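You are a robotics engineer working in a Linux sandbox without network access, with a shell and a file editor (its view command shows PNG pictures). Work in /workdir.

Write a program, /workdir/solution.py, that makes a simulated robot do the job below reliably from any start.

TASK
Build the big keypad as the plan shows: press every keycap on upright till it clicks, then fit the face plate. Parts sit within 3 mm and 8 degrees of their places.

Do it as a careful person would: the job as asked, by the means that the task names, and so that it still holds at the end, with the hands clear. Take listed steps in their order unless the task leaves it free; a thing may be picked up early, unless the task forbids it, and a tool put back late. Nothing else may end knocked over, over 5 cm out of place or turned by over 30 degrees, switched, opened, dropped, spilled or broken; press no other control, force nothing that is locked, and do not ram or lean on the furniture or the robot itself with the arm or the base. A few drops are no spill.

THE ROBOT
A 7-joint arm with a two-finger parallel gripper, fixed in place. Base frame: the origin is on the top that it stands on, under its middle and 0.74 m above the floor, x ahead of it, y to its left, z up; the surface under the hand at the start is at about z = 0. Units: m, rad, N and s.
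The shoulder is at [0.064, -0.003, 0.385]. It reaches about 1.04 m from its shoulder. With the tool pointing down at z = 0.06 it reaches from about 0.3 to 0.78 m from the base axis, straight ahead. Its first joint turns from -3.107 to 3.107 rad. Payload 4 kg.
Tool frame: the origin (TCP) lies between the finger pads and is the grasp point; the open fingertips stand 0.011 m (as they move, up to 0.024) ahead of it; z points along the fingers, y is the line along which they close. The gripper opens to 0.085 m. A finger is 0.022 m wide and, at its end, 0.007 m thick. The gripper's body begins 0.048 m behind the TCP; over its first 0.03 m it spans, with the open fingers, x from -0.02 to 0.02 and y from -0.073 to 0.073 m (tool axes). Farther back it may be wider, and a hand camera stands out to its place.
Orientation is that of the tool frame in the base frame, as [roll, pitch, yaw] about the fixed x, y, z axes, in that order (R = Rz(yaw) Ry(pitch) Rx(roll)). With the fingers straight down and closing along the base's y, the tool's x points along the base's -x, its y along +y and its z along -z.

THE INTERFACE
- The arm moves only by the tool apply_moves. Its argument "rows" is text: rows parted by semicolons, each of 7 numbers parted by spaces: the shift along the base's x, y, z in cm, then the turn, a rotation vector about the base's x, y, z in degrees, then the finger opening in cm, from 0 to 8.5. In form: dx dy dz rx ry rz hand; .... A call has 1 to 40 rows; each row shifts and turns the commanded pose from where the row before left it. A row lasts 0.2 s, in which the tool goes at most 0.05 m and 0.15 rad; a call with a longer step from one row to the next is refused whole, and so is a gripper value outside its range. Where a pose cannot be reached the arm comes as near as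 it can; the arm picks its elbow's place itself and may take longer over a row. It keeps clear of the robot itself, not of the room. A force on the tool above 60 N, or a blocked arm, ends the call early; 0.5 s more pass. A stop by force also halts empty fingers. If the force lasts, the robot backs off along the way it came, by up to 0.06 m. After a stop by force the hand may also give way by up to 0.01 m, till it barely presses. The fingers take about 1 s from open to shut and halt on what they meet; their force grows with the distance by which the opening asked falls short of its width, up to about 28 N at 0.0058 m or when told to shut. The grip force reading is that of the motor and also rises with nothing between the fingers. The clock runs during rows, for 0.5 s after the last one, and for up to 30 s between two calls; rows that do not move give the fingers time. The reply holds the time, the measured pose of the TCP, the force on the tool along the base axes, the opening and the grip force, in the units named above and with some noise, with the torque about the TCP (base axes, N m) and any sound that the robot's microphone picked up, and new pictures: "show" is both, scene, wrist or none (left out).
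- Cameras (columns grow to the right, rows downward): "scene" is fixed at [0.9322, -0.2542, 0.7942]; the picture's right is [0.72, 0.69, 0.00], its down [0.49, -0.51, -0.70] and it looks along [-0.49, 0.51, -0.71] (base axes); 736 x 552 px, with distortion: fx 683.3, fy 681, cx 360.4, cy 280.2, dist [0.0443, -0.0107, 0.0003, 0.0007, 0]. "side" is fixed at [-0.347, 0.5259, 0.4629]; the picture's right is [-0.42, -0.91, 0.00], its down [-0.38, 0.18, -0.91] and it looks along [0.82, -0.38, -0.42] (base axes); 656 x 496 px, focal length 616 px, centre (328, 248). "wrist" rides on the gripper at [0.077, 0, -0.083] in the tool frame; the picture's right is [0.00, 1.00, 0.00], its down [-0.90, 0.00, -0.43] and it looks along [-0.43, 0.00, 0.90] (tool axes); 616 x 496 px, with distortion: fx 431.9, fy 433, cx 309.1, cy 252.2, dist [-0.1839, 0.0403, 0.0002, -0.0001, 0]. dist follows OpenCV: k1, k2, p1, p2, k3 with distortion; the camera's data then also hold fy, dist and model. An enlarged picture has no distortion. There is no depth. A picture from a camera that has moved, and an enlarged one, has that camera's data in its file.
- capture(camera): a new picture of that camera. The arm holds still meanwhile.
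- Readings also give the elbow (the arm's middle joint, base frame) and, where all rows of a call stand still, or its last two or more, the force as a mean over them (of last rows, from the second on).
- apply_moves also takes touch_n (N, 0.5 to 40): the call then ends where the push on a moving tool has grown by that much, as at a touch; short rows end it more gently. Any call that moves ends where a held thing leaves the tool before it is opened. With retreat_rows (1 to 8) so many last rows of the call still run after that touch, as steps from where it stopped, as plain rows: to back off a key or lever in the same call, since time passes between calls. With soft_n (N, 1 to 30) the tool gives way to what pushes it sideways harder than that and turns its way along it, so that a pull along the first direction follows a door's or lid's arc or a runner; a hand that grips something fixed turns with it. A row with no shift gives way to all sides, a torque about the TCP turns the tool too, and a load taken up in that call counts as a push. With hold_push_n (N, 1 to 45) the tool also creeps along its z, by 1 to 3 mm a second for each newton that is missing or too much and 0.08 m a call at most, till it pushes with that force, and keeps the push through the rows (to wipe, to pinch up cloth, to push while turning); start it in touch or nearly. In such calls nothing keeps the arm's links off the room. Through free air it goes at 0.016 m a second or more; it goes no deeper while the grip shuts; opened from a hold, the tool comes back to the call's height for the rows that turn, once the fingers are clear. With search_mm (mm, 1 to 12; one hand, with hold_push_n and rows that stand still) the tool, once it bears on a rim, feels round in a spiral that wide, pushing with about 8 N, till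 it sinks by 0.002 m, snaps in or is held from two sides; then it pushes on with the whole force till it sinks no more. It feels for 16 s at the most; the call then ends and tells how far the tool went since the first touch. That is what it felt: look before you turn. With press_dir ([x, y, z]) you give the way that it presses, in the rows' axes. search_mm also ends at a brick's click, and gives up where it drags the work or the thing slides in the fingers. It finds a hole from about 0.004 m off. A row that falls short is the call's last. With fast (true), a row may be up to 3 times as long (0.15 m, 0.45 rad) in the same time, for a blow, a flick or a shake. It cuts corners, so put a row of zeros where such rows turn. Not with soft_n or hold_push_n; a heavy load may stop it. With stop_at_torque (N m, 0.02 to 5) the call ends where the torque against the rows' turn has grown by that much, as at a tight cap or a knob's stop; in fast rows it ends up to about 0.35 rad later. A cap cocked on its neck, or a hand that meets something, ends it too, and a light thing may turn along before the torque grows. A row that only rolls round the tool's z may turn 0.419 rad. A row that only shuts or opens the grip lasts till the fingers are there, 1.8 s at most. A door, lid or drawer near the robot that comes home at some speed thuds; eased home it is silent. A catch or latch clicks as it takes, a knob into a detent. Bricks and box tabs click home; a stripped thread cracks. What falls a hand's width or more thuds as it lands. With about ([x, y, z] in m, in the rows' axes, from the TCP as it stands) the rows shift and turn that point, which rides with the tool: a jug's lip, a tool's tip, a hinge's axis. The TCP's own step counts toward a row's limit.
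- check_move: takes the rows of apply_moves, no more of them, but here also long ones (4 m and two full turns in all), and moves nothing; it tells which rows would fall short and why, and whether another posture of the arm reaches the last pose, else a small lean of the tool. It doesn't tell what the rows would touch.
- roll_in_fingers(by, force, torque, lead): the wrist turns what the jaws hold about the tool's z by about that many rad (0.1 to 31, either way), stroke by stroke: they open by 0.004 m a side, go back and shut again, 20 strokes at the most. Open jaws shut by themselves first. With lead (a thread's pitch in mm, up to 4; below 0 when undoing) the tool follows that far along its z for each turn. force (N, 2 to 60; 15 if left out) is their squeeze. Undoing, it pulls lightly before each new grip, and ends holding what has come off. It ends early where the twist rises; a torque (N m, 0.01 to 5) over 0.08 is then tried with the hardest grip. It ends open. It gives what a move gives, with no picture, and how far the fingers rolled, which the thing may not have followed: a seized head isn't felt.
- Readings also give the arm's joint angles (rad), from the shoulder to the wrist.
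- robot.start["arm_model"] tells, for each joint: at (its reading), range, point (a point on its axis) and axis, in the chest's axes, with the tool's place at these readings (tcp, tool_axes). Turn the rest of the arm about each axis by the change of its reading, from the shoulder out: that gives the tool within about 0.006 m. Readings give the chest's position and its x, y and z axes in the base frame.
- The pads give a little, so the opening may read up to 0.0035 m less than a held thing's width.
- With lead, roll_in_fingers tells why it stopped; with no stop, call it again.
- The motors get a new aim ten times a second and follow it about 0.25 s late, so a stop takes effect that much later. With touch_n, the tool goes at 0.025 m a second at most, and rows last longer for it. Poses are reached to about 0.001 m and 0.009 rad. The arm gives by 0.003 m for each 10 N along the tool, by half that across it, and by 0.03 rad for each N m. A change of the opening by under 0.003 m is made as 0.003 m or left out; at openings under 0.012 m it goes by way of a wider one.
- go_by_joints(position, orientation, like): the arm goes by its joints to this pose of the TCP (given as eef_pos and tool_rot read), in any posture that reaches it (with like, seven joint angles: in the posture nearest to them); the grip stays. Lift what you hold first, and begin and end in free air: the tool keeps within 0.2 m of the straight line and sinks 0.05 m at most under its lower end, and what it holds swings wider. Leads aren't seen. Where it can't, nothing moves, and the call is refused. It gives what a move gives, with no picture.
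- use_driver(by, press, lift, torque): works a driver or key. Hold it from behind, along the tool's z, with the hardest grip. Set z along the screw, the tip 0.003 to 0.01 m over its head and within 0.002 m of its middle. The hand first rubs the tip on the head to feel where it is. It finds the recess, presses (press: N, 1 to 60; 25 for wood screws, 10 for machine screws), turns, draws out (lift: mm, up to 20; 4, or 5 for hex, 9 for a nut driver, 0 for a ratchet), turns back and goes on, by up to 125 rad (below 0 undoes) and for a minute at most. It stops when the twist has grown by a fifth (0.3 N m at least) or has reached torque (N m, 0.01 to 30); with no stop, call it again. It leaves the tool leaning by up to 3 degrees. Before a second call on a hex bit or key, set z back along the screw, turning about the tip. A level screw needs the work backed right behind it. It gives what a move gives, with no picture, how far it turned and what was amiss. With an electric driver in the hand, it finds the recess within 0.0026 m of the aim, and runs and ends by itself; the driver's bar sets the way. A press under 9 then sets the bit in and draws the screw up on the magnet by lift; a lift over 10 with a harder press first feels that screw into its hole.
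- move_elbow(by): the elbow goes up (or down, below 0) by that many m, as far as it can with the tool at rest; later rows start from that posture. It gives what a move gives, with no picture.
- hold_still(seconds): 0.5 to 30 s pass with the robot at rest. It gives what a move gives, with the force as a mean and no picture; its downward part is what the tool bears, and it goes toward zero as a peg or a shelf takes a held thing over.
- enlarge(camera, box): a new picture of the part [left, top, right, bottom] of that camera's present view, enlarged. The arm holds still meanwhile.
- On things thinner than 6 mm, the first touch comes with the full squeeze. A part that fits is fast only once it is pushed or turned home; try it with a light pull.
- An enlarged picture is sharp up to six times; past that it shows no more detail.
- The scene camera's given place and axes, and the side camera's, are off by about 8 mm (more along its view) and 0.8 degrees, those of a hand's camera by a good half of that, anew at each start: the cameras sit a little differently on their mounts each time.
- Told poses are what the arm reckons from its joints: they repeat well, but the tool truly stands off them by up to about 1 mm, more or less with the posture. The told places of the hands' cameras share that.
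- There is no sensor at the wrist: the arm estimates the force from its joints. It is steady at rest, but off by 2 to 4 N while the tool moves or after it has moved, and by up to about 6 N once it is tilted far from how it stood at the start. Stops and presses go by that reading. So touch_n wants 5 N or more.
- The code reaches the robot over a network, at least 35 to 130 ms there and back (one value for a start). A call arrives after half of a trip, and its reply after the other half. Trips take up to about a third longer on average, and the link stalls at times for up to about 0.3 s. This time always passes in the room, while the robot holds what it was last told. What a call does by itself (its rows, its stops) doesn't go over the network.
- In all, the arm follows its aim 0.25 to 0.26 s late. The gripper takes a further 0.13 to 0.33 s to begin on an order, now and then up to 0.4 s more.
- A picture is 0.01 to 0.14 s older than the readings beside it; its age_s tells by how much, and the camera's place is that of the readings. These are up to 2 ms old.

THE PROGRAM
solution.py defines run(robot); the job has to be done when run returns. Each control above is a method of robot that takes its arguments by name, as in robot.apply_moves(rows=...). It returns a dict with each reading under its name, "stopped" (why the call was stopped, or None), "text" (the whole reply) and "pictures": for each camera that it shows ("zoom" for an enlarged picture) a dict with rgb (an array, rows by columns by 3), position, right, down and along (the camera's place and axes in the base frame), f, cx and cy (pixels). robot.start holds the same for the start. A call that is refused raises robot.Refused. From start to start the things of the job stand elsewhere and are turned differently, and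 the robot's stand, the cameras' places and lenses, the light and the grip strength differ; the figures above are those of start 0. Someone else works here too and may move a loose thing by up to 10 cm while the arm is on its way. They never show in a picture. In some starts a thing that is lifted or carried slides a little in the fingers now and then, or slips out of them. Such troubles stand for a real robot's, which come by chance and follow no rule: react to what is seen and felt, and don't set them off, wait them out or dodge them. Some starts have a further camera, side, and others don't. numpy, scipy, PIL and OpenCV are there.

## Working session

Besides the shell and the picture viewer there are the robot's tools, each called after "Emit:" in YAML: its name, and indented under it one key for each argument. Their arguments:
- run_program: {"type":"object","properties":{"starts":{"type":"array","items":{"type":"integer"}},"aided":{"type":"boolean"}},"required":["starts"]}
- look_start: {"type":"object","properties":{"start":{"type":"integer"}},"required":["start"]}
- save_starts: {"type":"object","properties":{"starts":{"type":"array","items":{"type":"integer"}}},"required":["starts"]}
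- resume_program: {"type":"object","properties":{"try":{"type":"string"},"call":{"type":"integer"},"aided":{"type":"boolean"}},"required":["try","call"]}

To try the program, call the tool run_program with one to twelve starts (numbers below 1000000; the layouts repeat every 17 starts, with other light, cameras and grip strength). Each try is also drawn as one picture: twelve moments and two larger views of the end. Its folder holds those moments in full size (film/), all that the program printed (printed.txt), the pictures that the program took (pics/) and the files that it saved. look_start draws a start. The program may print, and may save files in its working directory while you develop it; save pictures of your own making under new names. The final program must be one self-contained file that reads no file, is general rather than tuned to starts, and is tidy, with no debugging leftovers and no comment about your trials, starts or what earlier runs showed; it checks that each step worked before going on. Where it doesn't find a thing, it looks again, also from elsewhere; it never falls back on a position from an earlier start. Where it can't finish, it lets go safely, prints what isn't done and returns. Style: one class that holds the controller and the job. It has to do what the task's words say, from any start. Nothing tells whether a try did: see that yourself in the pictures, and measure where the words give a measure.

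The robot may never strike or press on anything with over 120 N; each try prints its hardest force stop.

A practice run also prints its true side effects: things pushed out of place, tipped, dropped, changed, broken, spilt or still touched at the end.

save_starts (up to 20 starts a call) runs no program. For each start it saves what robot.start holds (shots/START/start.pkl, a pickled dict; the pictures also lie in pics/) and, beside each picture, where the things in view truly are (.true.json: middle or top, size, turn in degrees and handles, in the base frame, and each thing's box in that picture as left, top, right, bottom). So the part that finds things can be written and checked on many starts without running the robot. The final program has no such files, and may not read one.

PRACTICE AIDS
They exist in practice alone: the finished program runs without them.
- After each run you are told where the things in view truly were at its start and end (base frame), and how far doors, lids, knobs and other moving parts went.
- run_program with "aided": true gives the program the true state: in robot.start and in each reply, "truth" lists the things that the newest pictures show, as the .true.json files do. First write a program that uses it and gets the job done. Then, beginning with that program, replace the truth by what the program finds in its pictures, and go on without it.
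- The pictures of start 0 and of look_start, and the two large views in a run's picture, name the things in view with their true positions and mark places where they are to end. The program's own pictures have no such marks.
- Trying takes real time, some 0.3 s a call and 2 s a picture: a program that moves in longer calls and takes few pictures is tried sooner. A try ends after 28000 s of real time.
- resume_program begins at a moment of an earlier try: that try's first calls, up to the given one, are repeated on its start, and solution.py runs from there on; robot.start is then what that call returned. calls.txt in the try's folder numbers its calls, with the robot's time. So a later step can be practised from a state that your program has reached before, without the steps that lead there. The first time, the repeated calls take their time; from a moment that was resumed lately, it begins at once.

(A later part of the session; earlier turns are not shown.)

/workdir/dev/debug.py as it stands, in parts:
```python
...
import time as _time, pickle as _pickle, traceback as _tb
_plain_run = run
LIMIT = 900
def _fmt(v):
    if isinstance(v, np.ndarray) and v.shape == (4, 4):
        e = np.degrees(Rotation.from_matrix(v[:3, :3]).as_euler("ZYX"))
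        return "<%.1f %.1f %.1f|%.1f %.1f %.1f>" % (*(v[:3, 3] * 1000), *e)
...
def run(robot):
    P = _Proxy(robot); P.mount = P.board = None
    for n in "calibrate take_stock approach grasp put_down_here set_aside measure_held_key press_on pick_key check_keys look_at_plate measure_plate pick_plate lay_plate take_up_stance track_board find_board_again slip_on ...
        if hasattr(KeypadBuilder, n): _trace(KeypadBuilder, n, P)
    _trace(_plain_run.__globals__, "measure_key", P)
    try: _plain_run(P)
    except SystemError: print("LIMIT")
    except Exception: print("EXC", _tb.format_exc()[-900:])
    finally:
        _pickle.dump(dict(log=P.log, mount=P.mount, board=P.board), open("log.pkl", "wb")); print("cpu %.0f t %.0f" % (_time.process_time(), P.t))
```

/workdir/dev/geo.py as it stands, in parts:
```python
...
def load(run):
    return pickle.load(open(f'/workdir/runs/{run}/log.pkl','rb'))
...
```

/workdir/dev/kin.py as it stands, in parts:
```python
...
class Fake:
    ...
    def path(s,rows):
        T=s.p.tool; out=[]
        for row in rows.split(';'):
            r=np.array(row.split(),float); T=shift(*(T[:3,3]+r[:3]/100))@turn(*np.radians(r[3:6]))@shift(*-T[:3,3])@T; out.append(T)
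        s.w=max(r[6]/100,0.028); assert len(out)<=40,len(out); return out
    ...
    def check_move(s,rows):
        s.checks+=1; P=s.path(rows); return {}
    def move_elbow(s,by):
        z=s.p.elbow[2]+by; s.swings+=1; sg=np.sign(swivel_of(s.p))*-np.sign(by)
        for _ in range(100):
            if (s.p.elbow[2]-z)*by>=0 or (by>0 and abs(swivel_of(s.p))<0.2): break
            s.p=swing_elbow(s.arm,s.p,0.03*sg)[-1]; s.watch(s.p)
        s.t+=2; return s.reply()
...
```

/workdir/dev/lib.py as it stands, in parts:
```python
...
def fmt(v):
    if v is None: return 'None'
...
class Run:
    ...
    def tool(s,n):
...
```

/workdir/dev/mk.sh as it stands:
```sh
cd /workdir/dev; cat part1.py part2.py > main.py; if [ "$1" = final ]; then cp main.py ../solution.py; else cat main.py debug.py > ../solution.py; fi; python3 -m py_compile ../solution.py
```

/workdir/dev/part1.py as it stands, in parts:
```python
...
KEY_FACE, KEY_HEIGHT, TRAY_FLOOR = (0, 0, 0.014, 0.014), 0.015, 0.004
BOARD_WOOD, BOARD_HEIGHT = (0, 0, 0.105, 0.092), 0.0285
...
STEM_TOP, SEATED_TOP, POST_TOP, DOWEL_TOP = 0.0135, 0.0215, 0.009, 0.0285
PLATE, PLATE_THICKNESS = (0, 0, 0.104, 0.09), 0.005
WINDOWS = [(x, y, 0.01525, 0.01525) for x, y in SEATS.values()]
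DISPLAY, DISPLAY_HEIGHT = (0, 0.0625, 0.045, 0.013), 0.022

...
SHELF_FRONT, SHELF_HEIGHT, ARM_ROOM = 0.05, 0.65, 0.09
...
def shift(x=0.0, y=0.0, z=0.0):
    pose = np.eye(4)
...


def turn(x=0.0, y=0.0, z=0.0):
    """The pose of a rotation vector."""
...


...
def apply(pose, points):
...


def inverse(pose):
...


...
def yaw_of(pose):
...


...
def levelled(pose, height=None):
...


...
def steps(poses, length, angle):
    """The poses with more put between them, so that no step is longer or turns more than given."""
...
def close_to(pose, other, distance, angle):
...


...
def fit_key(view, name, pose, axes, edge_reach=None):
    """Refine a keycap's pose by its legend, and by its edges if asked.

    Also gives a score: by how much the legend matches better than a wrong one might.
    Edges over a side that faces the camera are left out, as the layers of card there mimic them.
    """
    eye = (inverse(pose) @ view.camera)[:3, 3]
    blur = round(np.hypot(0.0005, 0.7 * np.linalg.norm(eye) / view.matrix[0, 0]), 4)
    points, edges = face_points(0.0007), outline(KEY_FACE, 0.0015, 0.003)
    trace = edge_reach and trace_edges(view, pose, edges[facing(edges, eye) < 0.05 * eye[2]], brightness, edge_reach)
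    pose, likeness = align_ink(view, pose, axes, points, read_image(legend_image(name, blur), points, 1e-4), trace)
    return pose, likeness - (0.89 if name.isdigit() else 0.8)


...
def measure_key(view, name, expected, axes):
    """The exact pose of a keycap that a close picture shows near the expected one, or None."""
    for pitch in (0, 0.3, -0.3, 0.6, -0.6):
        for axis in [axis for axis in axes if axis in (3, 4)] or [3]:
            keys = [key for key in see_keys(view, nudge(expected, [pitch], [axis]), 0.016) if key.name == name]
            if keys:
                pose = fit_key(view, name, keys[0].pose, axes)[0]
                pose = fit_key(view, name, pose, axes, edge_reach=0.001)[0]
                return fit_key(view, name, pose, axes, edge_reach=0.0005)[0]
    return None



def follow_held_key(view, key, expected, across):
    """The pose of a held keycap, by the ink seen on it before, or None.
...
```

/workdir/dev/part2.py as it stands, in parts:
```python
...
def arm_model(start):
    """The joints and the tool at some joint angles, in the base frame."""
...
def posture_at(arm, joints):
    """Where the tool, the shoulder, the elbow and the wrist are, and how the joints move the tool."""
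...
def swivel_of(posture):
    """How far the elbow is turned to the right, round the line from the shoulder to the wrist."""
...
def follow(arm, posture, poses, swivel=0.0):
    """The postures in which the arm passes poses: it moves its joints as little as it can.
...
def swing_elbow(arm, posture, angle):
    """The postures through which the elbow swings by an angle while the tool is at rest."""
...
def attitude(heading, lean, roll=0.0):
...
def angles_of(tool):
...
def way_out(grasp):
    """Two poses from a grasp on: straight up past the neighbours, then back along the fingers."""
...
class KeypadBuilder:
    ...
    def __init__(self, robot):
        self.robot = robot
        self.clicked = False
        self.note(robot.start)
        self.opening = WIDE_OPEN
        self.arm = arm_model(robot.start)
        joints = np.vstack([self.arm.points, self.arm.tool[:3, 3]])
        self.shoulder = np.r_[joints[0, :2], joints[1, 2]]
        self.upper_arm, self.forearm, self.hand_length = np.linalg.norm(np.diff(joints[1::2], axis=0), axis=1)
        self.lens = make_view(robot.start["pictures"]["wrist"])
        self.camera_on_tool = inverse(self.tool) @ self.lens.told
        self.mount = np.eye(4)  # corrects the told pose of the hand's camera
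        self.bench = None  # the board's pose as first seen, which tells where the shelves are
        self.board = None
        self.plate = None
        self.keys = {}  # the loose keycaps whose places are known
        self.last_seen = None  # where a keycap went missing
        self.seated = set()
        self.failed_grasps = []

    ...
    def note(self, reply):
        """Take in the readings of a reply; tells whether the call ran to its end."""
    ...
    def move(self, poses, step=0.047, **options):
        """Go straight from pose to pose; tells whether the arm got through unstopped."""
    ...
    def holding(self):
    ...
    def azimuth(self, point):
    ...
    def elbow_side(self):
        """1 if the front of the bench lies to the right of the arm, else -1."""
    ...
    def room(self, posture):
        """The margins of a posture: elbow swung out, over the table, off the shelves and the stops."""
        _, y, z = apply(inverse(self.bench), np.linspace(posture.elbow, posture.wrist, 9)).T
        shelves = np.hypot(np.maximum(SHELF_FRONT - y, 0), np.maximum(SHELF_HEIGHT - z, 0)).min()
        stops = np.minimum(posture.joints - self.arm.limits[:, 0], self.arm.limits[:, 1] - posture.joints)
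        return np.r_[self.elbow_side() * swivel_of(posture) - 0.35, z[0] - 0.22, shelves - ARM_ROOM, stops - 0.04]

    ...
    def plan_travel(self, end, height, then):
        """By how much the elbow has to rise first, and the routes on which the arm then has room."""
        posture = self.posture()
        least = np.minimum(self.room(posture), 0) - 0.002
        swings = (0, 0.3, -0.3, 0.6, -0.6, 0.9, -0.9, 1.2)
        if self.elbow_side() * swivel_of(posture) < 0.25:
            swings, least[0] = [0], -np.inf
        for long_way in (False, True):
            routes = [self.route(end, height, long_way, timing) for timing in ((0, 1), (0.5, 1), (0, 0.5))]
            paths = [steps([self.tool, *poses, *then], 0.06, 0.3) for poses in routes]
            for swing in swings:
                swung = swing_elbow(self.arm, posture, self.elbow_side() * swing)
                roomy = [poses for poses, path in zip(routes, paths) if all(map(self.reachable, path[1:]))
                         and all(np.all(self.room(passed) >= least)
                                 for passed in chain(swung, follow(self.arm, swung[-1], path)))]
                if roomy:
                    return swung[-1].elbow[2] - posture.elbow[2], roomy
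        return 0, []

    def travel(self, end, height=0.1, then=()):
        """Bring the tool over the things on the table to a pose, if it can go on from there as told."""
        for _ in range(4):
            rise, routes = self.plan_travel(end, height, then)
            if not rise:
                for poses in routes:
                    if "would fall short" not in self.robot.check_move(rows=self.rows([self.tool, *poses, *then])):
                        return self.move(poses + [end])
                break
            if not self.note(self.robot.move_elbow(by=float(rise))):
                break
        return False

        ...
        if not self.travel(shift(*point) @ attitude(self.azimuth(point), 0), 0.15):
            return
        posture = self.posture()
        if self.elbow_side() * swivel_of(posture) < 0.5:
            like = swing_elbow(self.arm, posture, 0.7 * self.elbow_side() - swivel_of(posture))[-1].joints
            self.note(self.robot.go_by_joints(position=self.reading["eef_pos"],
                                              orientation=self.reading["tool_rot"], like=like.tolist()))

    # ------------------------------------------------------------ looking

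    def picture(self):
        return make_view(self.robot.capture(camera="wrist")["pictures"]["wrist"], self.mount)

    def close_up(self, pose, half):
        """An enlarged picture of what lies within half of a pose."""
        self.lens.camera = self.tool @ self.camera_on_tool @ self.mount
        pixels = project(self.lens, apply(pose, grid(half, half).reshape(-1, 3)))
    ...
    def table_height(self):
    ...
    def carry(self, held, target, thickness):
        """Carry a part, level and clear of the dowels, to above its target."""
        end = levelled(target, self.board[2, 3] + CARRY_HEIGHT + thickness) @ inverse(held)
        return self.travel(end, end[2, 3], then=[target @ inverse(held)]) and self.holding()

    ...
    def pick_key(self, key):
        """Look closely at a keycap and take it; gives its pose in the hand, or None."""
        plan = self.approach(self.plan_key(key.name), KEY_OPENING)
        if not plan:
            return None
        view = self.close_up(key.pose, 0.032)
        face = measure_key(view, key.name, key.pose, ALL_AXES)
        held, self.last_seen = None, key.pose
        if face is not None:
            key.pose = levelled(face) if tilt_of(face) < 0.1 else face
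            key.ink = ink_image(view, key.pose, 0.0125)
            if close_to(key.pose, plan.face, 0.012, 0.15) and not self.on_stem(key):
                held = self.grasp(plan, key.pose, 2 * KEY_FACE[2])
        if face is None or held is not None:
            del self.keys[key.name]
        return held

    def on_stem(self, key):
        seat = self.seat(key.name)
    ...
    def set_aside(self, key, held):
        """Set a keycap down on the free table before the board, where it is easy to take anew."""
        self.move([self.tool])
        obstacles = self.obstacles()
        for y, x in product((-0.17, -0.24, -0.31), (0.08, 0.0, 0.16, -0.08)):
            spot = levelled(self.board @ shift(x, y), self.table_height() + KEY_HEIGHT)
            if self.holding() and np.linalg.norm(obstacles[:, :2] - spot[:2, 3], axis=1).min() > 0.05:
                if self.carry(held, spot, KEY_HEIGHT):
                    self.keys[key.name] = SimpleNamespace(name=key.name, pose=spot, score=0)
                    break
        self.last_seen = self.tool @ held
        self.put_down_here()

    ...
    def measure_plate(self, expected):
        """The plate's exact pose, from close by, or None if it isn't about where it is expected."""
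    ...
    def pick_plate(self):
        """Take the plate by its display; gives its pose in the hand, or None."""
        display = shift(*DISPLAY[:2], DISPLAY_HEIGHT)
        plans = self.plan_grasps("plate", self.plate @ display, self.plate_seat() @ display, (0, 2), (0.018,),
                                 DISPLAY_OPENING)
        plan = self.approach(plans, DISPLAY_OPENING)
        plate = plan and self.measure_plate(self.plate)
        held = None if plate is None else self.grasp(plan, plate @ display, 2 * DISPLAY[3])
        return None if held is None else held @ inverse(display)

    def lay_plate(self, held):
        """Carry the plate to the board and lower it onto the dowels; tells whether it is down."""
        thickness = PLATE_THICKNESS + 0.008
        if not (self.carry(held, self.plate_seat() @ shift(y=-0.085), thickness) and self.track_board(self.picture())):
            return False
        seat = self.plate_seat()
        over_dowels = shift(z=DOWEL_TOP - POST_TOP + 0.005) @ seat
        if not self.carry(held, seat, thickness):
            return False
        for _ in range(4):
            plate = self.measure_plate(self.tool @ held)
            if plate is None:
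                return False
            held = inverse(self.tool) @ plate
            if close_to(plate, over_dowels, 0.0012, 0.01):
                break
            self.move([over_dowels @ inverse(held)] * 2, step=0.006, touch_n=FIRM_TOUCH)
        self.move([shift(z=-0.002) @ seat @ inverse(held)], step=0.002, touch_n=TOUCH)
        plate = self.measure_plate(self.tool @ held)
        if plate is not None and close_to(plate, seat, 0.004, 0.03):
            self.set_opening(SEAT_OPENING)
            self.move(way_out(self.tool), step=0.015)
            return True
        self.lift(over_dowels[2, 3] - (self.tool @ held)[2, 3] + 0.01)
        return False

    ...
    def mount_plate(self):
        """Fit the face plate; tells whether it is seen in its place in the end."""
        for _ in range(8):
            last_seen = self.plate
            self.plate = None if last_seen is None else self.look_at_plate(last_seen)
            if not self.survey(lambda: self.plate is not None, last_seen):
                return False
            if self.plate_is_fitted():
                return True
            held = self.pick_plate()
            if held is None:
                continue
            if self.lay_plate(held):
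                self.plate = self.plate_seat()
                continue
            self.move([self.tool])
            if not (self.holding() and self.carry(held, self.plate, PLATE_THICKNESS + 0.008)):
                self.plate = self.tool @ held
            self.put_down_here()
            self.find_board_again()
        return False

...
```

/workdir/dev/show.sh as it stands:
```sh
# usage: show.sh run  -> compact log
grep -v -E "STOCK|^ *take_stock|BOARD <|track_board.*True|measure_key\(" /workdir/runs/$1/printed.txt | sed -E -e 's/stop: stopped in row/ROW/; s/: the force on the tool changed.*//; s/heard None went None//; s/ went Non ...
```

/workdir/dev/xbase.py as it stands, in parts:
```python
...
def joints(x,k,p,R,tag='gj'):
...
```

```bash
cd /workdir/dev; cat t20.py; cat kin.py; python3 - <<'E'
import pickle
s=pickle.load(open('/workdir/shots/0/start.pkl','rb'))
print(s.keys()); print({k:v for k,v in s['arm_model'].items()})
E
```

```text
from lib import *
name=sys.argv[1]; st=int(name.split('start')[1].strip('/'))
R=Run(name); s=pickle.load(open(f'/workdir/shots/{st%17}/start.pkl','rb')); arm=arm_model(s); print(arm.limits.T)
prev=None; worst=[]
for n,nm,kw,rep,_ in R.log:
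    if 'joint angles' not in rep: continue
    q=np.array(rep['joint angles'])
    if nm=='apply_moves' and prev is not None and not rep['stopped'] and 'hold_push_n' not in kw:
        p=posture_at(arm,prev); T=p.tool; P=[]
        for row in kw['rows'].split(';'):
            r=np.array(row.split(),float); T=shift(*(T[:3,3]+r[:3]/100))@turn(*np.radians(r[3:6]))@shift(*-T[:3,3])@T; P.append(T)
        ps=list(follow(arm,p,steps([p.tool]+P,0.06,0.3))); e=ps[-1]; a=posture_at(arm,q)
        d=np.linalg.norm(e.elbow-a.elbow)
        if d>0.015: print(n,'miss %.3f'%d,'swivel from %.2f pred %.2f real %.2f'%(swivel_of(p),swivel_of(e),swivel_of(a)),'\n   from',prev.round(2),'\n   pred',e.joints.round(2),'\n   real',q.round(2),fmt(a.tool))
    prev=q
from lib import *
import time
def truth(i):
    out={}
    for f in glob.glob(f'/workdir/shots/{i}/pics/*.true.json'):
        for t in json.load(open(f))['things']:
            if 'centre' in t: t['middle']=t['centre']; t['turn']=t.get('yaw',0); out[(t['name'],tuple(t['middle']))]=t
    return list(out.values())
class Fake:
    class Refused(Exception): pass
    def __init__(s,i):
        s.start=pickle.load(open(f'/workdir/shots/{i}/start.pkl','rb')); s.arm=arm_model(s.start)
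        s.p=posture_at(s.arm,np.array(s.start['joint angles'])); s.t=0; s.worst=9; s.swings=0; s.w=0.085; s.checks=0; s.lim=9
        T=truth(i); b=([t for t in T if t['name']=='switch board']+[dict(middle=(0.27,-0.40),turn=-90) if i==1 else dict(middle=(0.45,0.27),turn=0)])[0]
        s.board=shift(*b['middle'][:2],0.0285)@turn(z=np.radians(b['turn'])); s.T=T; s.watch(s.p); s.first=s.worst
    def watch(s,p):
        _,y,z=apply(inverse(s.board),np.vstack([np.linspace(p.elbow,p.wrist,15),np.linspace(p.elbow,p.shoulder,9)])).T
        d=np.hypot(np.maximum(0.055-y,0),np.maximum(0.652-z,0)).min()
        s.lim=min(s.lim,np.minimum(p.joints-s.arm.limits[:,0],s.arm.limits[:,1]-p.joints).min())
        s.worst=min(s.worst,d)
    def reply(s):
        return {'eef_pos':s.p.tool[:3,3].tolist(),'tool_rot':Rotation.from_matrix(s.p.tool[:3,:3]).as_euler('xyz').tolist(),'joint angles':s.p.joints.tolist(),'stopped':None,'gripper_width':s.w}
    def path(s,rows):
        T=s.p.tool; out=[]
        for row in rows.split(';'):
            r=np.array(row.split(),float); T=shift(*(T[:3,3]+r[:3]/100))@turn(*np.radians(r[3:6]))@shift(*-T[:3,3])@T; out.append(T)
        s.w=max(r[6]/100,0.028); assert len(out)<=40,len(out); return out
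    def apply_moves(s,rows,**k):
        s.watch(s.p); P=s.path(rows)
        for p in follow(s.arm,s.p,steps([s.p.tool]+P,0.03,0.08)): s.p=p; s.watch(p)
        s.t+=0.6+0.2*len(P); return s.reply()
    def check_move(s,rows):
        s.checks+=1; P=s.path(rows); return {}
    def move_elbow(s,by):
        z=s.p.elbow[2]+by; s.swings+=1; sg=np.sign(swivel_of(s.p))*-np.sign(by)
        for _ in range(100):
            if (s.p.elbow[2]-z)*by>=0 or (by>0 and abs(swivel_of(s.p))<0.2): break
            s.p=swing_elbow(s.arm,s.p,0.03*sg)[-1]; s.watch(s.p)
        s.t+=2; return s.reply()
    def go_by_joints(s,position,orientation,like):
        s.dev=0
        for q in np.linspace(s.p.joints,like,20): p=posture_at(s.arm,q); s.watch(p); s.dev=max(s.dev,np.linalg.norm(p.tool[:3,3]-position))
        s.p=p; s.t+=4; return s.reply()
    def capture(s,camera): return {'pictures':s.start['pictures']}
if __name__=='__main__':
  for i in map(int,sys.argv[1:] or range(17)):
    t0=time.process_time(); F=Fake(i); b=KeypadBuilder(F); b.bench=next(b.board_guesses()); err=fmt(inverse(F.board)@b.bench); b.take_up_stance()
    b.board=F.board; log=['stance %.2f t%.0f'%(swivel_of(b.posture()),F.t)]
    for tw,le in((0, 0.5), (0, -0.2), (-1.5, 0.15), (0, 0.15), (1.5, 0.15)):
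        if not b.look_at(apply(b.board,(0,-0.02,0)),0.22,tw,le): log.append('nolook')
    for x,y in LOOKOUTS[:3]:
        if not b.look_at(apply(b.board,(x,y,-0.013)),0.3): log.append('nolook%s'%x)
    log.append('t%.0f sw%d'%(F.t,F.swings))
    ks=[t for t in F.T if 'keycap' in t['name'] and 'tray' not in t['name']]
    for n,t in zip(SEATS,ks): b.keys[n]=SimpleNamespace(name=n,score=0,pose=shift(*t['middle'])@shift(z=0.0075)@turn(z=np.radians(t['turn'])))
    t=[t for t in F.T if t['name']=='face plate'][0]; b.plate=shift(*t['middle'][:2],t['foot_top_z'][0]+0.005)@turn(z=np.radians(t['turn']))
    while b.keys:
        n=b.next_key(list(b.keys)); pl=b.approach(b.plan_key(n),KEY_OPENING); k=b.keys.pop(n)
        if not pl: log.append('NOAPPROACH'+fmt(k.pose)); continue
        held=b.grasp(pl,k.pose,0.028); d=b.can_place(b.seat(n)@inverse(held),b.board_obstacles())
        if d and not b.carry(held,b.seat(n),KEY_HEIGHT): log.append('NOCARRY')
        if not d:
            b.set_aside(n,held); 
            if n not in b.keys: log.append('NOASIDE')
        else: b.seated.add(n)
        if pl.lean or pl.cost>0.4 : log.append('%d/%.0f/%.1f%s'%(pl.side,np.degrees(pl.lean),pl.cost,'' if d else '*'))
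    D=shift(*DISPLAY[:2],DISPLAY_HEIGHT); pl=b.approach(b.plan_grasps('plate',b.plate@D,b.plate_seat()@D,(0,2),(0.018,),DISPLAY_OPENING),DISPLAY_OPENING)
    log.append('plate %d/%.0f/%.1f'%(pl.side,np.degrees(pl.lean),pl.cost) if pl else 'NOPLATE')
    print(i,err,len(ks),'shelf %.3f/%.3f lim %.2f dev %.2f swings %d t %.0f cpu %.0f'%(F.first,F.worst,F.lim,getattr(F,'dev',0),F.swings,F.t,time.process_time()-t0),' '.join(log),flush=True)
dict_keys(['stopped', 'text', 'time', 'eef_pos', 'tool_rot', 'wrist_force', 'moment', 'gripper_width', 'finger_force', 'joint angles', 'elbow', 'chest position', 'chest axes', 'pictures', 'arm_model'])
{'at': [0.92415, 0.62867, -0.14399, 1.49103, 0.09844, 1.02887, 2.05024], 'range': [[-3.05433, 3.05433], [-2.19911, 2.19911], [-3.05433, 3.05433], [0.03491, 2.53073], [-3.05433, 3.05433], [-2.04204, 2.04204], [-3.05433, 3.05433]], 'point': [[0.06, 0.0, -0.1283], [0.0643, -0.0032, 0.0], [0.1439, 0.0917, 0.1702], [0.213, 0.1936, 0.3409], [0.2898, 0.3553, 0.2339], [0.3315, 0.4359, 0.1793], [0.3313, 0.436, 0.0118]], 'axis': [[0.0, 0.0, 1.0], [-0.7981, 0.6026, 0.0], [-0.3544, -0.4694, -0.8088], [-0.8597, 0.5037, 0.0844], [-0.3948, -0.7603, 0.5158], [-0.8874, 0.461, 0.0003], [0.0002, -0.0002, 1.0]], 'slides': [False, False, False, False, False, False, False], 'tcp': [0.3313, 0.4361, -0.1302], 'tool_axes': [[-1.0, -0.0002, 0.0002], [-0.0002, 1.0, 0.0002], [-0.0002, 0.0002, -1.0]]}
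```

```bash
cd /workdir/dev; cat > t21.py <<'E'
from lib import *
D=[]
for name in ['010_start0','010_start1/','010_start2','010_start5','010_start13','010_start15']:
    st=int(name.split('start')[1].strip('/'))
    d=pickle.load(open('/workdir/runs/%s/log.pkl'%name.rstrip('/'),'rb')); s=pickle.load(open(f'/workdir/shots/{st%17}/start.pkl','rb')); arm=arm_model(s)
    prev=np.array(s['joint angles'])
    for n,nm,kw,rep,_ in d['log']:
        if 'joint angles' not in rep: continue
        q=np.array(rep['joint angles'])
        if nm=='apply_moves' and not rep['stopped'] and 'hold_push_n' not in kw:
            p=posture_at(arm,prev); T=p.tool; P=[]
            for row in kw['rows'].split(';'):
                r=np.array(row.split(),float); T=shift(*(T[:3,3]+r[:3]/100))@turn(*np.radians(r[3:6]))@shift(*-T[:3,3])@T; P.append(T)
            D.append(dict(name=name,n=n,arm=arm,q0=prev,q1=q,P=P))
        prev=q
pickle.dump(D,open('ik.pkl','wb'))
for fine in ((0.06,0.3),(0.06,0.15),(0.02,0.05)):
  out=[]
  for d in D:
    p=posture_at(d['arm'],d['q0']); ps=list(follow(d['arm'],p,steps([p.tool]+d['P'],*fine))); a=posture_at(d['arm'],d['q1'])
    Q=np.array([x.joints for x in ps])
    out.append((swivel_of(a)-swivel_of(ps[-1]),len(d['P']),np.abs(Q[:,5]).min(),Q[:,3].max(),np.abs(Q[:,1]).min(),np.abs(Q[-1]-Q[0]).max(),d['n']))
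  out=np.array(out); print(fine,len(out),np.percentile(np.abs(out[:,0]),[50,80,90,95,99,100]).round(3))
still=out[:,5]<0.02; print('still',still.sum(),np.abs(out[still,0]).max())
for i in np.argsort(-np.abs(out[:,0]))[:25]: print(D[i]['name'],out[i].round(2))
E
python3 t21.py
```

```text
(0.06, 0.3) 1644 [0.005 0.015 0.023 0.037 0.112 2.673]
(0.06, 0.15) 1644 [0.005 0.015 0.023 0.037 0.112 2.673]
(0.02, 0.05) 1644 [0.005 0.014 0.023 0.031 0.079 2.713]
still 501 0.05359429993725817
010_start15 [  2.71   2.     1.95   0.43   1.6    0.53 275.  ]
010_start5 [-0.52 10.    0.81  2.29  0.69  1.77 25.  ]
010_start0 [-0.52 10.    0.82  2.3   0.7   1.77 25.  ]
010_start2 [-0.5  10.    0.82  2.28  0.7   1.78 25.  ]
010_start1/ [-0.48 10.    0.79  2.42  0.66  1.8  25.  ]
010_start15 [-0.48 10.    0.81  2.29  0.69  1.76 25.  ]
010_start2 [-0.32  8.    0.87  2.28  1.03  1.02 86.  ]
010_start2 [ -0.21  11.     0.41   2.39   0.76   1.15 130.  ]
010_start5 [1.40e-01 2.30e+01 7.30e-01 2.32e+00 1.03e+00 3.16e+00 2.87e+02]
010_start0 [1.30e-01 1.10e+01 6.70e-01 2.32e+00 9.20e-01 1.73e+00 3.04e+02]
010_start15 [ 0.11  5.    0.63  2.4   0.69  0.63 10.  ]
010_start1/ [ 0.11  2.    0.67  2.33  0.91  0.33 38.  ]
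010_start2 [ 0.1   3.    0.65  2.39  0.68  0.6  10.  ]
010_start13 [9.00e-02 1.30e+01 5.90e-01 2.18e+00 8.90e-01 1.80e+00 3.13e+02]
010_start13 [ 0.09  5.    0.65  2.26  0.75  0.6  11.  ]
010_start0 [0.08 6.   0.31 2.42 0.5  0.93 9.  ]
010_start1/ [8.00e-02 1.20e+01 3.80e-01 2.36e+00 5.80e-01 1.66e+00 4.24e+02]
010_start2 [-8.00e-02  1.90e+01  2.00e-02  2.38e+00  7.10e-01  1.92e+00  1.39e+02]
010_start15 [-0.08  8.    0.41  2.22  0.54  0.72  6.  ]
010_start0 [-0.07  8.    0.42  2.23  0.54  0.74  6.  ]
010_start5 [-0.07  8.    0.41  2.2   0.55  0.7   6.  ]
010_start0 [7.00e-02 1.20e+01 4.10e-01 2.31e+00 6.10e-01 1.73e+00 5.62e+02]
010_start2 [-0.06  8.    0.4   2.26  0.52  0.76  6.  ]
010_start0 [6.00e-02 1.20e+01 4.30e-01 2.31e+00 6.30e-01 1.78e+00 4.33e+02]
010_start5 [0.06 5.   0.3  2.41 0.51 0.92 9.  ]
```

```bash
cd /workdir/dev; cat > t22.py <<'E'
from lib import *
np.set_printoptions(suppress=True,linewidth=160)
D=pickle.load(open('ik.pkl','rb'))
for name,n in (('010_start0',25),('010_start2',86),('010_start2',130)):
    d=[d for d in D if d['name']==name and d['n']==n][0]
    p=posture_at(d['arm'],d['q0']); print(name,n,d['q0'].round(2),'%.2f'%swivel_of(p))
    for x in follow(d['arm'],p,d['P']): print('  ',x.joints.round(2),'%.2f'%swivel_of(x),fmt(x.tool),'smin %.3f'%np.linalg.svd(x.jacobian)[1][-1])
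    a=posture_at(d['arm'],d['q1']); print('real',d['q1'].round(2),'%.2f'%swivel_of(a))
E
python3 t22.py; grep -E "^ *(24|25)\b" /workdir/runs/010_start0/calls.txt | cut -c1-200; python3 -c "
import pickle
L=pickle.load(open('/workdir/runs/010_start0/log.pkl','rb'))['log']
print(L[23][3]['text'][:600]); print(L[24][3]['text'][:300]); print([ (e[0],e[3].get('time')) for e in L[20:26]])"
```

```text
010_start0 25 [-0.22  1.24 -1.34  1.78  1.19  1.16  0.62] 1.19
   [-0.22  1.24 -1.34  1.78  1.19  1.16  0.62] 1.19 <447.7 246.9 138.0|118.2 -8.7 -179.8> smin 0.189
   [-0.17  1.18 -1.33  1.88  1.19  1.1   0.35] 1.14 <411.3 265.0 148.1|110.5 -8.6 -179.9> smin 0.184
   [-0.12  1.11 -1.32  1.97  1.2   1.04  0.08] 1.09 <374.6 279.0 158.1|102.8 -8.5 -179.9> smin 0.175
   [-0.06  1.04 -1.31  2.05  1.2   0.98 -0.18] 1.03 <338.0 288.9 168.2|95.0 -8.4 -179.9> smin 0.163
   [ 0.01  0.96 -1.31  2.13  1.2   0.93 -0.45] 0.96 <301.9 294.9 178.2|87.3 -8.3 -179.9> smin 0.149
   [ 0.08  0.88 -1.3   2.19  1.18  0.89 -0.7 ] 0.90 <266.6 297.0 188.2|79.6 -8.2 -180.0> smin 0.136
   [ 0.15  0.79 -1.31  2.25  1.15  0.86 -0.94] 0.83 <232.6 295.5 198.3|71.9 -8.1 180.0> smin 0.124
   [ 0.23  0.71 -1.31  2.3   1.11  0.83 -1.16] 0.76 <200.2 290.7 208.3|64.1 -8.0 180.0> smin 0.114
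   [ 0.23  0.71 -1.31  2.3   1.11  0.83 -1.16] 0.76 <200.2 290.7 208.3|64.1 -8.0 180.0> smin 0.114
   [ 0.23  0.71 -1.31  2.3   1.11  0.83 -1.16] 0.76 <200.2 290.7 208.3|64.1 -8.0 180.0> smin 0.114
real [ 0.62  0.36 -0.61  2.31  0.53  0.44 -0.53] 0.24
010_start2 86 [ 0.29  1.1  -1.1   2.08  1.33  0.96 -0.37] 0.93
   [ 0.28  1.09 -1.11  2.08  1.32  0.96 -0.36] 0.93 <271.5 311.0 100.2|103.4 -0.1 179.8> smin 0.155
   [ 0.38  1.08 -1.1   2.12  1.33  0.94 -0.56] 0.92 <233.5 319.3 100.2|99.5 -0.0 179.8> smin 0.149
   [ 0.47  1.06 -1.09  2.16  1.34  0.92 -0.76] 0.90 <195.9 323.2 100.2|95.5 -0.0 179.8> smin 0.142
   [ 0.57  1.05 -1.09  2.2   1.36  0.9  -0.97] 0.89 <159.4 322.9 100.2|91.6 -0.0 179.9> smin 0.135
   [ 0.67  1.04 -1.08  2.24  1.38  0.88 -1.17] 0.88 <124.2 318.7 100.2|87.7 0.0 179.9> smin 0.128
   [ 0.76  1.02 -1.07  2.28  1.4   0.87 -1.38] 0.87 <91.0 310.8 100.2|83.7 0.0 180.0> smin 0.122
   [ 0.77  1.03 -1.06  2.28  1.42  0.86 -1.39] 0.87 <91.0 310.8 95.7|83.7 0.0 180.0> smin 0.121
   [ 0.77  1.03 -1.06  2.28  1.42  0.86 -1.39] 0.87 <91.0 310.8 95.7|83.7 0.0 180.0> smin 0.121
real [ 0.94  0.84 -0.75  2.29  1.31  0.55 -1.29] 0.55
010_start2 130 [ 0.14  1.04 -0.85  1.63  0.94  0.93  0.23] 0.71
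   [ 0.14  1.04 -0.85  1.63  0.94  0.93  0.23] 0.71 <472.4 290.4 109.1|90.0 0.1 179.9> smin 0.175
   [ 0.16  1.01 -0.85  1.73  0.97  0.88  0.17] 0.70 <435.7 293.2 107.9|92.9 0.1 179.9> smin 0.173
   [ 0.19  0.97 -0.84  1.83  1.    0.83  0.11] 0.68 <399.8 293.1 106.8|95.7 0.1 179.9> smin 0.167
   [ 0.23  0.94 -0.84  1.93  1.04  0.78  0.04] 0.66 <364.8 290.2 105.6|98.5 0.1 179.9> smin 0.155
   [ 0.26  0.91 -0.83  2.02  1.08  0.73 -0.03] 0.64 <331.0 284.6 104.5|101.3 0.1 179.9> smin 0.141
   [ 0.32  0.87 -0.79  2.12  1.11  0.66 -0.22] 0.59 <298.5 276.5 103.3|96.9 0.1 179.9> smin 0.123
   [ 0.39  0.83 -0.75  2.21  1.16  0.58 -0.42] 0.54 <267.5 265.9 102.1|92.5 0.1 179.9> smin 0.103
   [ 0.46  0.79 -0.69  2.3   1.23  0.5  -0.63] 0.49 <238.2 252.9 101.0|88.2 0.1 179.9> smin 0.082
   [ 0.56  0.75 -0.61  2.39  1.34  0.42 -0.89] 0.43 <210.7 237.8 99.8|83.8 0.1 180.0> smin 0.061
   [ 0.57  0.76 -0.6   2.39  1.37  0.41 -0.92] 0.42 <210.7 237.8 95.8|83.8 0.1 180.0> smin 0.059
   [ 0.57  0.76 -0.6   2.39  1.37  0.41 -0.92] 0.42 <210.7 237.8 95.8|83.8 0.1 180.0> smin 0.059
real [ 0.77  0.69 -0.31  2.4   1.19  0.21 -0.74] 0.22
24 34.1 s check_move
25 36.8 s apply_moves
every row is in reach
time: 36.8
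eef_pos: [0.2009, 0.2904, 0.2087]
tool_rot: [3.141, -0.141, 1.124]
wrist_force: [0.1, -2.5, 0.2]
mean force: [-0.37, -2.09, 0.57]
moment: [0.4, 0.01, -0.23]
gripper_width: 0.0851
finger_force: 0.0
joint angles: [0.621, 0.365, -0.613, 2.309, 0.529, 0.438, -0.534]
elbow: [0.1828, 0.08, 0.77
[(21, None), (22, 33.6), (23, None), (24, None), (25, 36.8), (26, None)]
```

```bash
cd /workdir/dev; cat > t23.py <<'E'
from lib import *
np.set_printoptions(suppress=True,linewidth=160)
D=pickle.load(open('ik.pkl','rb'))
rows=[]
for d in D:
    p=posture_at(d['arm'],d['q0']); ps=list(follow(d['arm'],p,steps([p.tool]+d['P'],0.03,0.08))); a=posture_at(d['arm'],d['q1'])
    Q=np.array([x.joints for x in ps]); miss=swivel_of(a)-swivel_of(ps[-1])
    rows.append((Q[:,3].max(),abs(miss)))
    if d['name'] in('010_start2','010_start0') and Q[:,3].max()>2.24 and np.abs(Q[-1]-Q[0]).max()>0.3 and d['n']<200:
        print(d['name'][-1],d['n'],len(d['P']),'q4 %.2f %.2f %.2f'%(Q[0,3],Q[:,3].max(),Q[-1,3]),'sw %.2f pred %.2f miss %.2f'%(swivel_of(p),swivel_of(ps[-1]),miss),d['q1'].round(1))
rows=np.array(rows)
for lo,hi in((0.5,2.0),(2.0,2.15),(2.15,2.25),(2.25,2.3),(2.3,2.35),(2.35,2.6)):
    m=(rows[:,0]>lo)&(rows[:,0]<=hi); print(lo,hi,m.sum(),np.percentile(rows[m,1],[50,90,100]).round(3))
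E
python3 t23.py
```

```text
0 9 6 q4 2.23 2.42 2.42 sw 0.36 pred 0.56 miss 0.08 [-0.   0.9 -0.9  2.4  2.3  0.8 -2.1]
0 13 9 q4 2.42 2.42 1.39 sw 0.95 pred 1.01 miss 0.01 [ 0.1  1.2 -1.1  1.4  1.   1.4 -0.7]
0 25 10 q4 1.78 2.30 2.30 sw 1.19 pred 0.75 miss -0.52 [ 0.6  0.4 -0.6  2.3  0.5  0.4 -0.5]
0 28 17 q4 2.31 2.31 1.39 sw 0.24 pred 0.29 miss -0.03 [ 0.2  0.8 -0.3  1.4  0.5  0.5 -0.3]
0 32 15 q4 1.37 2.27 2.27 sw 0.54 pred 0.50 miss -0.01 [ 0.4  0.8 -0.7  2.3  1.2  0.5 -0.7]
0 37 4 q4 2.26 2.27 2.27 sw 0.43 pred 0.48 miss 0.01 [ 0.4  0.8 -0.7  2.3  1.2  0.5 -0.6]
0 39 9 q4 2.27 2.27 1.78 sw 0.48 pred 0.71 miss 0.00 [-0.   1.  -0.9  1.8  1.   0.9  0.3]
0 82 11 q4 2.09 2.30 2.30 sw 0.90 pred 0.65 miss -0.00 [ 0.1  0.6 -1.2  2.3  1.3  0.7 -1.3]
0 85 8 q4 2.30 2.31 2.29 sw 0.64 pred 0.80 miss 0.01 [ 0.8  1.  -1.   2.3  1.4  0.8 -1.4]
0 92 11 q4 2.28 2.28 1.96 sw 0.79 pred 0.86 miss 0.01 [ 0.   1.1 -1.   2.   1.2  0.9 -0.1]
0 174 11 q4 1.92 2.25 2.25 sw 0.75 pred 0.64 miss 0.01 [ 0.7  0.9 -0.9  2.2  1.3  0.7 -0.9]
0 179 4 q4 2.24 2.25 2.24 sw 0.63 pred 0.63 miss 0.01 [ 0.7  0.9 -0.9  2.2  1.3  0.7 -0.9]
0 181 19 q4 2.25 2.25 1.87 sw 0.64 pred 0.96 miss -0.01 [ 0.1  1.1 -1.1  1.9  1.2  1.   1.4]
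0 197 19 q4 1.86 2.41 2.41 sw 1.23 pred 1.03 miss 0.01 [ 0.7  1.1 -1.2  2.4  1.4  1.1 -1.2]
2 6 8 q4 1.88 2.26 2.26 sw 0.67 pred 0.41 miss -0.06 [ 0.   0.5 -0.7  2.3  1.4  0.3 -1.4]
2 10 3 q4 2.25 2.39 2.39 sw 0.66 pred 0.77 miss 0.10 [-0.2  1.  -1.1  2.4  2.1  0.9 -1.9]
2 13 9 q4 2.39 2.39 1.35 sw 0.87 pred 0.96 miss 0.05 [ 0.1  1.2 -1.1  1.3  1.   1.4 -0.7]
2 25 10 q4 1.74 2.28 2.28 sw 1.20 pred 0.74 miss -0.51 [ 0.6  0.4 -0.6  2.3  0.5  0.5 -0.5]
2 28 17 q4 2.29 2.29 1.39 sw 0.24 pred 0.28 miss -0.02 [ 0.2  0.8 -0.3  1.4  0.5  0.5 -0.3]
2 32 15 q4 1.38 2.27 2.27 sw 0.53 pred 0.47 miss 0.01 [ 0.4  0.8 -0.7  2.3  1.2  0.5 -0.7]
2 37 4 q4 2.26 2.27 2.26 sw 0.43 pred 0.47 miss 0.01 [ 0.4  0.8 -0.7  2.3  1.2  0.5 -0.7]
2 39 9 q4 2.27 2.27 1.79 sw 0.48 pred 0.69 miss -0.00 [-0.   1.  -0.8  1.8  1.   0.8  0.3]
2 86 8 q4 2.08 2.28 2.28 sw 0.93 pred 0.87 miss -0.32 [ 0.9  0.8 -0.8  2.3  1.3  0.6 -1.3]
2 91 4 q4 2.28 2.29 2.28 sw 0.53 pred 0.54 miss 0.01 [ 0.9  0.8 -0.7  2.3  1.3  0.6 -1.3]
2 93 11 q4 2.29 2.29 1.96 sw 0.54 pred 0.68 miss -0.00 [ 0.1  1.  -0.8  2.   1.1  0.8 -0.1]
2 130 11 q4 1.63 2.39 2.39 sw 0.71 pred 0.42 miss -0.21 [ 0.8  0.7 -0.3  2.4  1.2  0.2 -0.7]
2 132 6 q4 2.40 2.41 2.41 sw 0.22 pred -0.22 miss 0.05 [ 1.2  0.8  0.3  2.4  1.2 -0.2 -0.8]
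2 139 19 q4 2.38 2.38 0.47 sw -0.12 pred 0.47 miss -0.08 [ 0.2  1.4 -0.4  0.5  0.4  1.3 -0.5]
2 178 11 q4 1.91 2.25 2.25 sw 0.95 pred 0.89 miss 0.00 [ 0.6  1.1 -1.1  2.2  1.4  0.9 -1. ]
2 185 19 q4 2.25 2.25 1.85 sw 0.88 pred 1.11 miss -0.01 [ 0.1  1.2 -1.2  1.9  1.3  1.2  1.3]
0.5 2.0 1015 [0.005 0.021 0.672]
2.0 2.15 100 [0.005 0.018 0.044]
2.15 2.25 85 [0.005 0.028 0.102]
2.25 2.3 98 [0.004 0.028 0.518]
2.3 2.35 59 [0.012 0.049 0.145]
2.35 2.6 153 [0.004 0.043 0.485]
```

```bash
cd /workdir/dev; cp part1.py part1_v3.py; cp part2.py part2_v3.py; python3 - <<'E'
import re
def sub(path, old, new, count=1):
    s=open(path).read(); assert s.count(old)>=1,(path,old); open(path,'w').write(s.replace(old,new,count))
sub('part1.py','PLATE, PLATE_THICKNESS = (0, 0, 0.104, 0.09), 0.005','PLATE, PLATE_THICKNESS = (0, 0, 0.104, 0.09), 0.007')
sub('part1.py','(0, 0.0625, 0.045, 0.013), 0.022','(0, 0.0625, 0.045, 0.013), 0.02')
sub('part1.py','''    return pose, likeness - (0.89''','''    return pose, likeness - (0.89''')
sub('part1.py','''    return None



def follow_held_key''','''    return None


def follow_held_key''')
sub('part2.py','''        return np.r_[self.elbow_side() * swivel_of(posture) - 0.35, z[0] - 0.22, shelves - ARM_ROOM, stops - 0.04]''',
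'''        swivel = self.elbow_side() * swivel_of(posture) - np.interp(posture.joints[3], (2.0, 2.25), (0.35, 0.7))
        return np.r_[swivel, z[0] - 0.22, shelves - ARM_ROOM, stops - 0.04]''')
sub('part2.py','''        posture = self.posture()
        least = np.minimum(self.room(posture), 0) - 0.002
        swings = (0, 0.3, -0.3, 0.6, -0.6, 0.9, -0.9, 1.2)
        if self.elbow_side() * swivel_of(posture) < 0.25:''','''        if not all(map(self.reachable, [end, *then])):
            return 0, []
        posture = self.posture()
        least = np.minimum(self.room(posture), 0) - 0.002
        swings = (0, 0.3, -0.3, 0.6, -0.6, 0.9, -0.9, 1.2)
        if self.elbow_side() * swivel_of(posture) < 0.12:''')
sub('part2.py','''                roomy = [poses for poses, path in zip(routes, paths) if all(map(self.reachable, path[1:]))
                         and all(np.all(self.room(passed) >= least)
                                 for passed in chain(swung, follow(self.arm, swung[-1], path)))]''',
'''                roomy = [poses for poses, path in zip(routes, paths)
                         if all(np.all(self.room(passed) >= least)
                                for passed in chain(swung, follow(self.arm, swung[-1], path)))]''')
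s=open('part2.py').read()
a=s.index('    def travel(self'); b=s.index('    # ------------------------------------------------------------ looking')
s=s[:a]+'''    def in_reach(self, poses):
        return "would fall short" not in self.robot.check_move(rows=self.rows([self.tool, *poses]))

    def travel(self, end, height=0.1, then=()):
        """Bring the tool over the things on the table to a pose, if it can go on from there as told.

        The elbow doesn't always go as foreseen, so the way on is checked again on arrival.
        """
        arrived = False
        for _ in range(7):
            rise, routes = self.plan_travel(end, height, then)
            if rise:
                if not self.note(self.robot.move_elbow(by=float(rise))):
                    break
            elif arrived:
                return bool(routes)
            else:
                poses = next((poses for poses in routes if self.in_reach([*poses, *then])), None)
                arrived = poses is not None and self.move(poses + [end])
                if not arrived:
                    break
        return False

    def go_by_joints(self, tool, joints):
        orientation = Rotation.from_matrix(tool[:3, :3]).as_euler("xyz")
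        return self.note(self.robot.go_by_joints(position=tool[:3, 3].tolist(), orientation=orientation.tolist(),
                                                 like=joints.tolist()))

    def take_up_stance(self):
        """Go to free air before the board, and swing the elbow out to the front of the bench."""
        point = apply(self.bench, (0, -0.17, 0.22))
        stance = shift(*point) @ attitude(self.azimuth(point), 0)
        if self.travel(stance, 0.15):
            posture = self.posture()
            if self.elbow_side() * swivel_of(posture) < 0.5:
                swing = 0.7 * self.elbow_side() - swivel_of(posture)
                self.go_by_joints(stance, swing_elbow(self.arm, posture, swing)[-1].joints)
            self.stance = self.posture()
        elif self.stance is not None:
            self.move([shift(*(0.04 * np.sign(point - self.tool[:3, 3])[:2]), max(0.14 - self.tool[2, 3], 0))
                       @ self.tool])
            self.go_by_joints(self.stance.tool, self.stance.joints)

'''+s[b:]
open('part2.py','w').write(s)
sub('part2.py','''        self.board = None
''','''        self.stance = None  # a posture from which the arm gets everywhere
        self.board = None
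''')
sub('part2.py','''        return self.travel(end, end[2, 3], then=[target @ inverse(held)]) and self.holding()''',
'''        placed = target @ inverse(held)
        return self.travel(end, end[2, 3], then=[placed, *way_out(placed)]) and self.holding()''')
sub('part2.py','''        if face is None or held is not None:
            del self.keys[key.name]
        return held''','''                del self.keys[key.name]
        else:
            del self.keys[key.name]
        return held''')
sub('part2.py','''            spot = levelled(self.board @ shift(x, y), self.table_height() + KEY_HEIGHT)
''','''            point = apply(self.board, (x, y, KEY_HEIGHT - BOARD_HEIGHT))
            yaw = self.azimuth(point) + yaw_of(self.tool @ held) - angles_of(self.tool)[0]
            spot = shift(*point) @ turn(z=yaw)
''')
sub('part2.py','(0, 2), (0.018,),','(0, 2), (0.016,),')
sub('part2.py','''        plate = self.measure_plate(self.tool @ held)
        if plate is not None and close_to(plate, seat, 0.004, 0.03):
''','''        if self.holding() and close_to(self.tool @ held, seat, 0.004, 0.03):
''')
sub('part2.py','thickness = PLATE_THICKNESS + 0.008','thickness = PLATE_THICKNESS + 0.006')
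sub('part2.py','self.plate, PLATE_THICKNESS + 0.008','self.plate, PLATE_THICKNESS + 0.006')
sub('kin.py','b.set_aside(n,held); ','b.set_aside(k,held); ')
sub('kin.py',"t['foot_top_z'][0]+0.005","t['foot_top_z'][0]+0.007")
sub('kin.py',"(0.018,),DISPLAY","(0.016,),DISPLAY")
E
sh mk.sh; nproc; (for i in "0 1 2 3" "4 5 6 7" "8 9 10 11" "12 13 14 15 16"; do python3 kin.py $i > /tmp/k_$(echo $i|cut -c1-2|tr -d ' ').txt 2>&1 & done; wait); cat /tmp/k_*.txt | sed -E 's/<[^>]*> //' | cut -c1-230
```

```text
2
0 12 shelf 0.037/0.037 lim 0.11 dev 0.09 swings 1 t 184 cpu 18 stance 0.72 t9 t36 sw1 1/-5/0.1 1/-5/0.1 3/10/0.4 plate 0/10/0.3
1 12 shelf 0.307/0.123 lim 0.10 dev 0.03 swings 2 t 189 cpu 17 stance 0.73 t8 t33 sw1 1/-5/0.2 0/-10/0.2 1/-15/0.3 1/-15/0.3 3/10/0.4 plate 0/10/0.3
2 12 shelf 0.091/0.091 lim 0.11 dev 0.00 swings 2 t 188 cpu 22 stance 0.71 t13 t40 sw2 1/-5/0.1 1/-5/0.1 3/10/0.4 plate 0/15/0.4
3 12 shelf 0.132/0.092 lim 0.12 dev 0.00 swings 3 t 189 cpu 22 stance 0.63 t8 t35 sw2 1/-5/0.1 1/-5/0.1 2/5/0.2 0/15/0.3 plate 0/15/0.4
12 12 shelf 0.102/0.102 lim 0.11 dev 0.08 swings 2 t 190 cpu 20 stance 0.72 t11 t37 sw1 1/-5/0.1 1/-5/0.1 0/25/0.6 plate 0/15/0.4
13 12 shelf 0.114/0.113 lim 0.13 dev 0.01 swings 3 t 215 cpu 21 stance 0.71 t13 t41 sw2 1/-5/0.1 0/10/0.3 1/35/1.2* plate 0/20/0.5
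14 12 shelf 0.269/0.103 lim 0.11 dev 0.04 swings 2 t 190 cpu 22 stance 0.73 t12 t38 sw1 1/-5/0.1 1/-5/0.1 3/30/0.7 plate 0/10/0.3
15 12 shelf 0.038/0.038 lim 0.11 dev 0.09 swings 2 t 218 cpu 19 stance 0.71 t11 t37 sw1 1/-5/0.1 1/-5/0.1 3/5/0.3 1/20/0.7 2/45/1.3* plate 0/10/0.3
16 12 shelf 0.314/0.104 lim 0.11 dev 0.03 swings 1 t 191 cpu 19 stance 0.72 t12 t38 sw1 1/-5/0.1 1/-5/0.1 3/15/0.5 plate 0/15/0.4
4 12 shelf 0.175/0.126 lim 0.11 dev 0.00 swings 3 t 190 cpu 21 stance 0.55 t10 t35 sw3 1/-5/0.1 1/-5/0.1 0/15/0.4 plate 0/10/0.3
5 12 shelf 0.031/0.031 lim 0.11 dev 0.01 swings 3 t 194 cpu 22 stance 0.71 t15 t42 sw3 1/-5/0.1 1/-5/0.1 2/30/0.7 plate 0/15/0.4
6 12 shelf 0.315/0.102 lim 0.11 dev 0.01 swings 3 t 190 cpu 22 stance 0.71 t12 t39 sw2 1/-5/0.1 1/-5/0.1 3/20/0.5 plate 0/15/0.4
7 12 shelf 0.088/0.088 lim 0.11 dev 0.00 swings 4 t 200 cpu 21 stance 0.71 t15 t42 sw3 1/-5/0.1 1/-5/0.1 3/10/0.4 plate 0/15/0.4
8 12 shelf 0.061/0.061 lim 0.11 dev 0.08 swings 2 t 187 cpu 19 stance 0.72 t11 t37 sw1 1/-5/0.1 1/-5/0.1 0/15/0.4 plate 0/10/0.3
9 12 shelf 0.235/0.101 lim 0.11 dev 0.01 swings 2 t 188 cpu 21 stance 0.71 t12 t38 sw2 1/-5/0.1 1/-5/0.1 1/5/0.2 3/15/0.5 plate 0/15/0.4
10 12 shelf 0.141/0.092 lim 0.11 dev 0.00 swings 2 t 186 cpu 23 stance 0.67 t7 t33 sw2 1/-5/0.1 1/-5/0.1 1/15/0.6 plate 0/10/0.3
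11 12 shelf 0.244/0.105 lim 0.13 dev 0.04 swings 1 t 190 cpu 23 stance 0.73 t10 t37 sw1 1/-5/0.1 1/-5/0.1 2/5/0.3 0/-20/0.5 plate 0/10/0.3
```

```bash
cd /workdir/dev; python3 - <<'E'
s=open('debug.py').read()
s=s.replace("_plain_run = run\n","_plain_run = run\n_out = []\n_print = print\ndef print(*a): _out.append(' '.join(map(str, a)))\n")
s=s.replace('print("cpu %.0f t %.0f" % (_time.process_time(), P.t))','open("trace.txt", "w").write("\\n".join(_out) + "\\n"); _print(_out[-1][-300:], "cpu %.0f t %.0f" % (_time.process_time(), P.t))')
open('debug.py','w').write(s)
s=open('show.sh').read().replace('printed.txt','trace.txt'); open('show.sh','w').write(s)
E
sh mk.sh; tail -3 debug.py
```

```text
    except Exception: print("EXC", _tb.format_exc()[-900:])
    finally:
        _pickle.dump(dict(log=P.log, mount=P.mount, board=P.board), open("log.pkl", "wb")); open("trace.txt", "w").write("\n".join(_out) + "\n"); _print(_out[-1][-300:], "cpu %.0f t %.0f" % (_time.process_time(), P.t))
```

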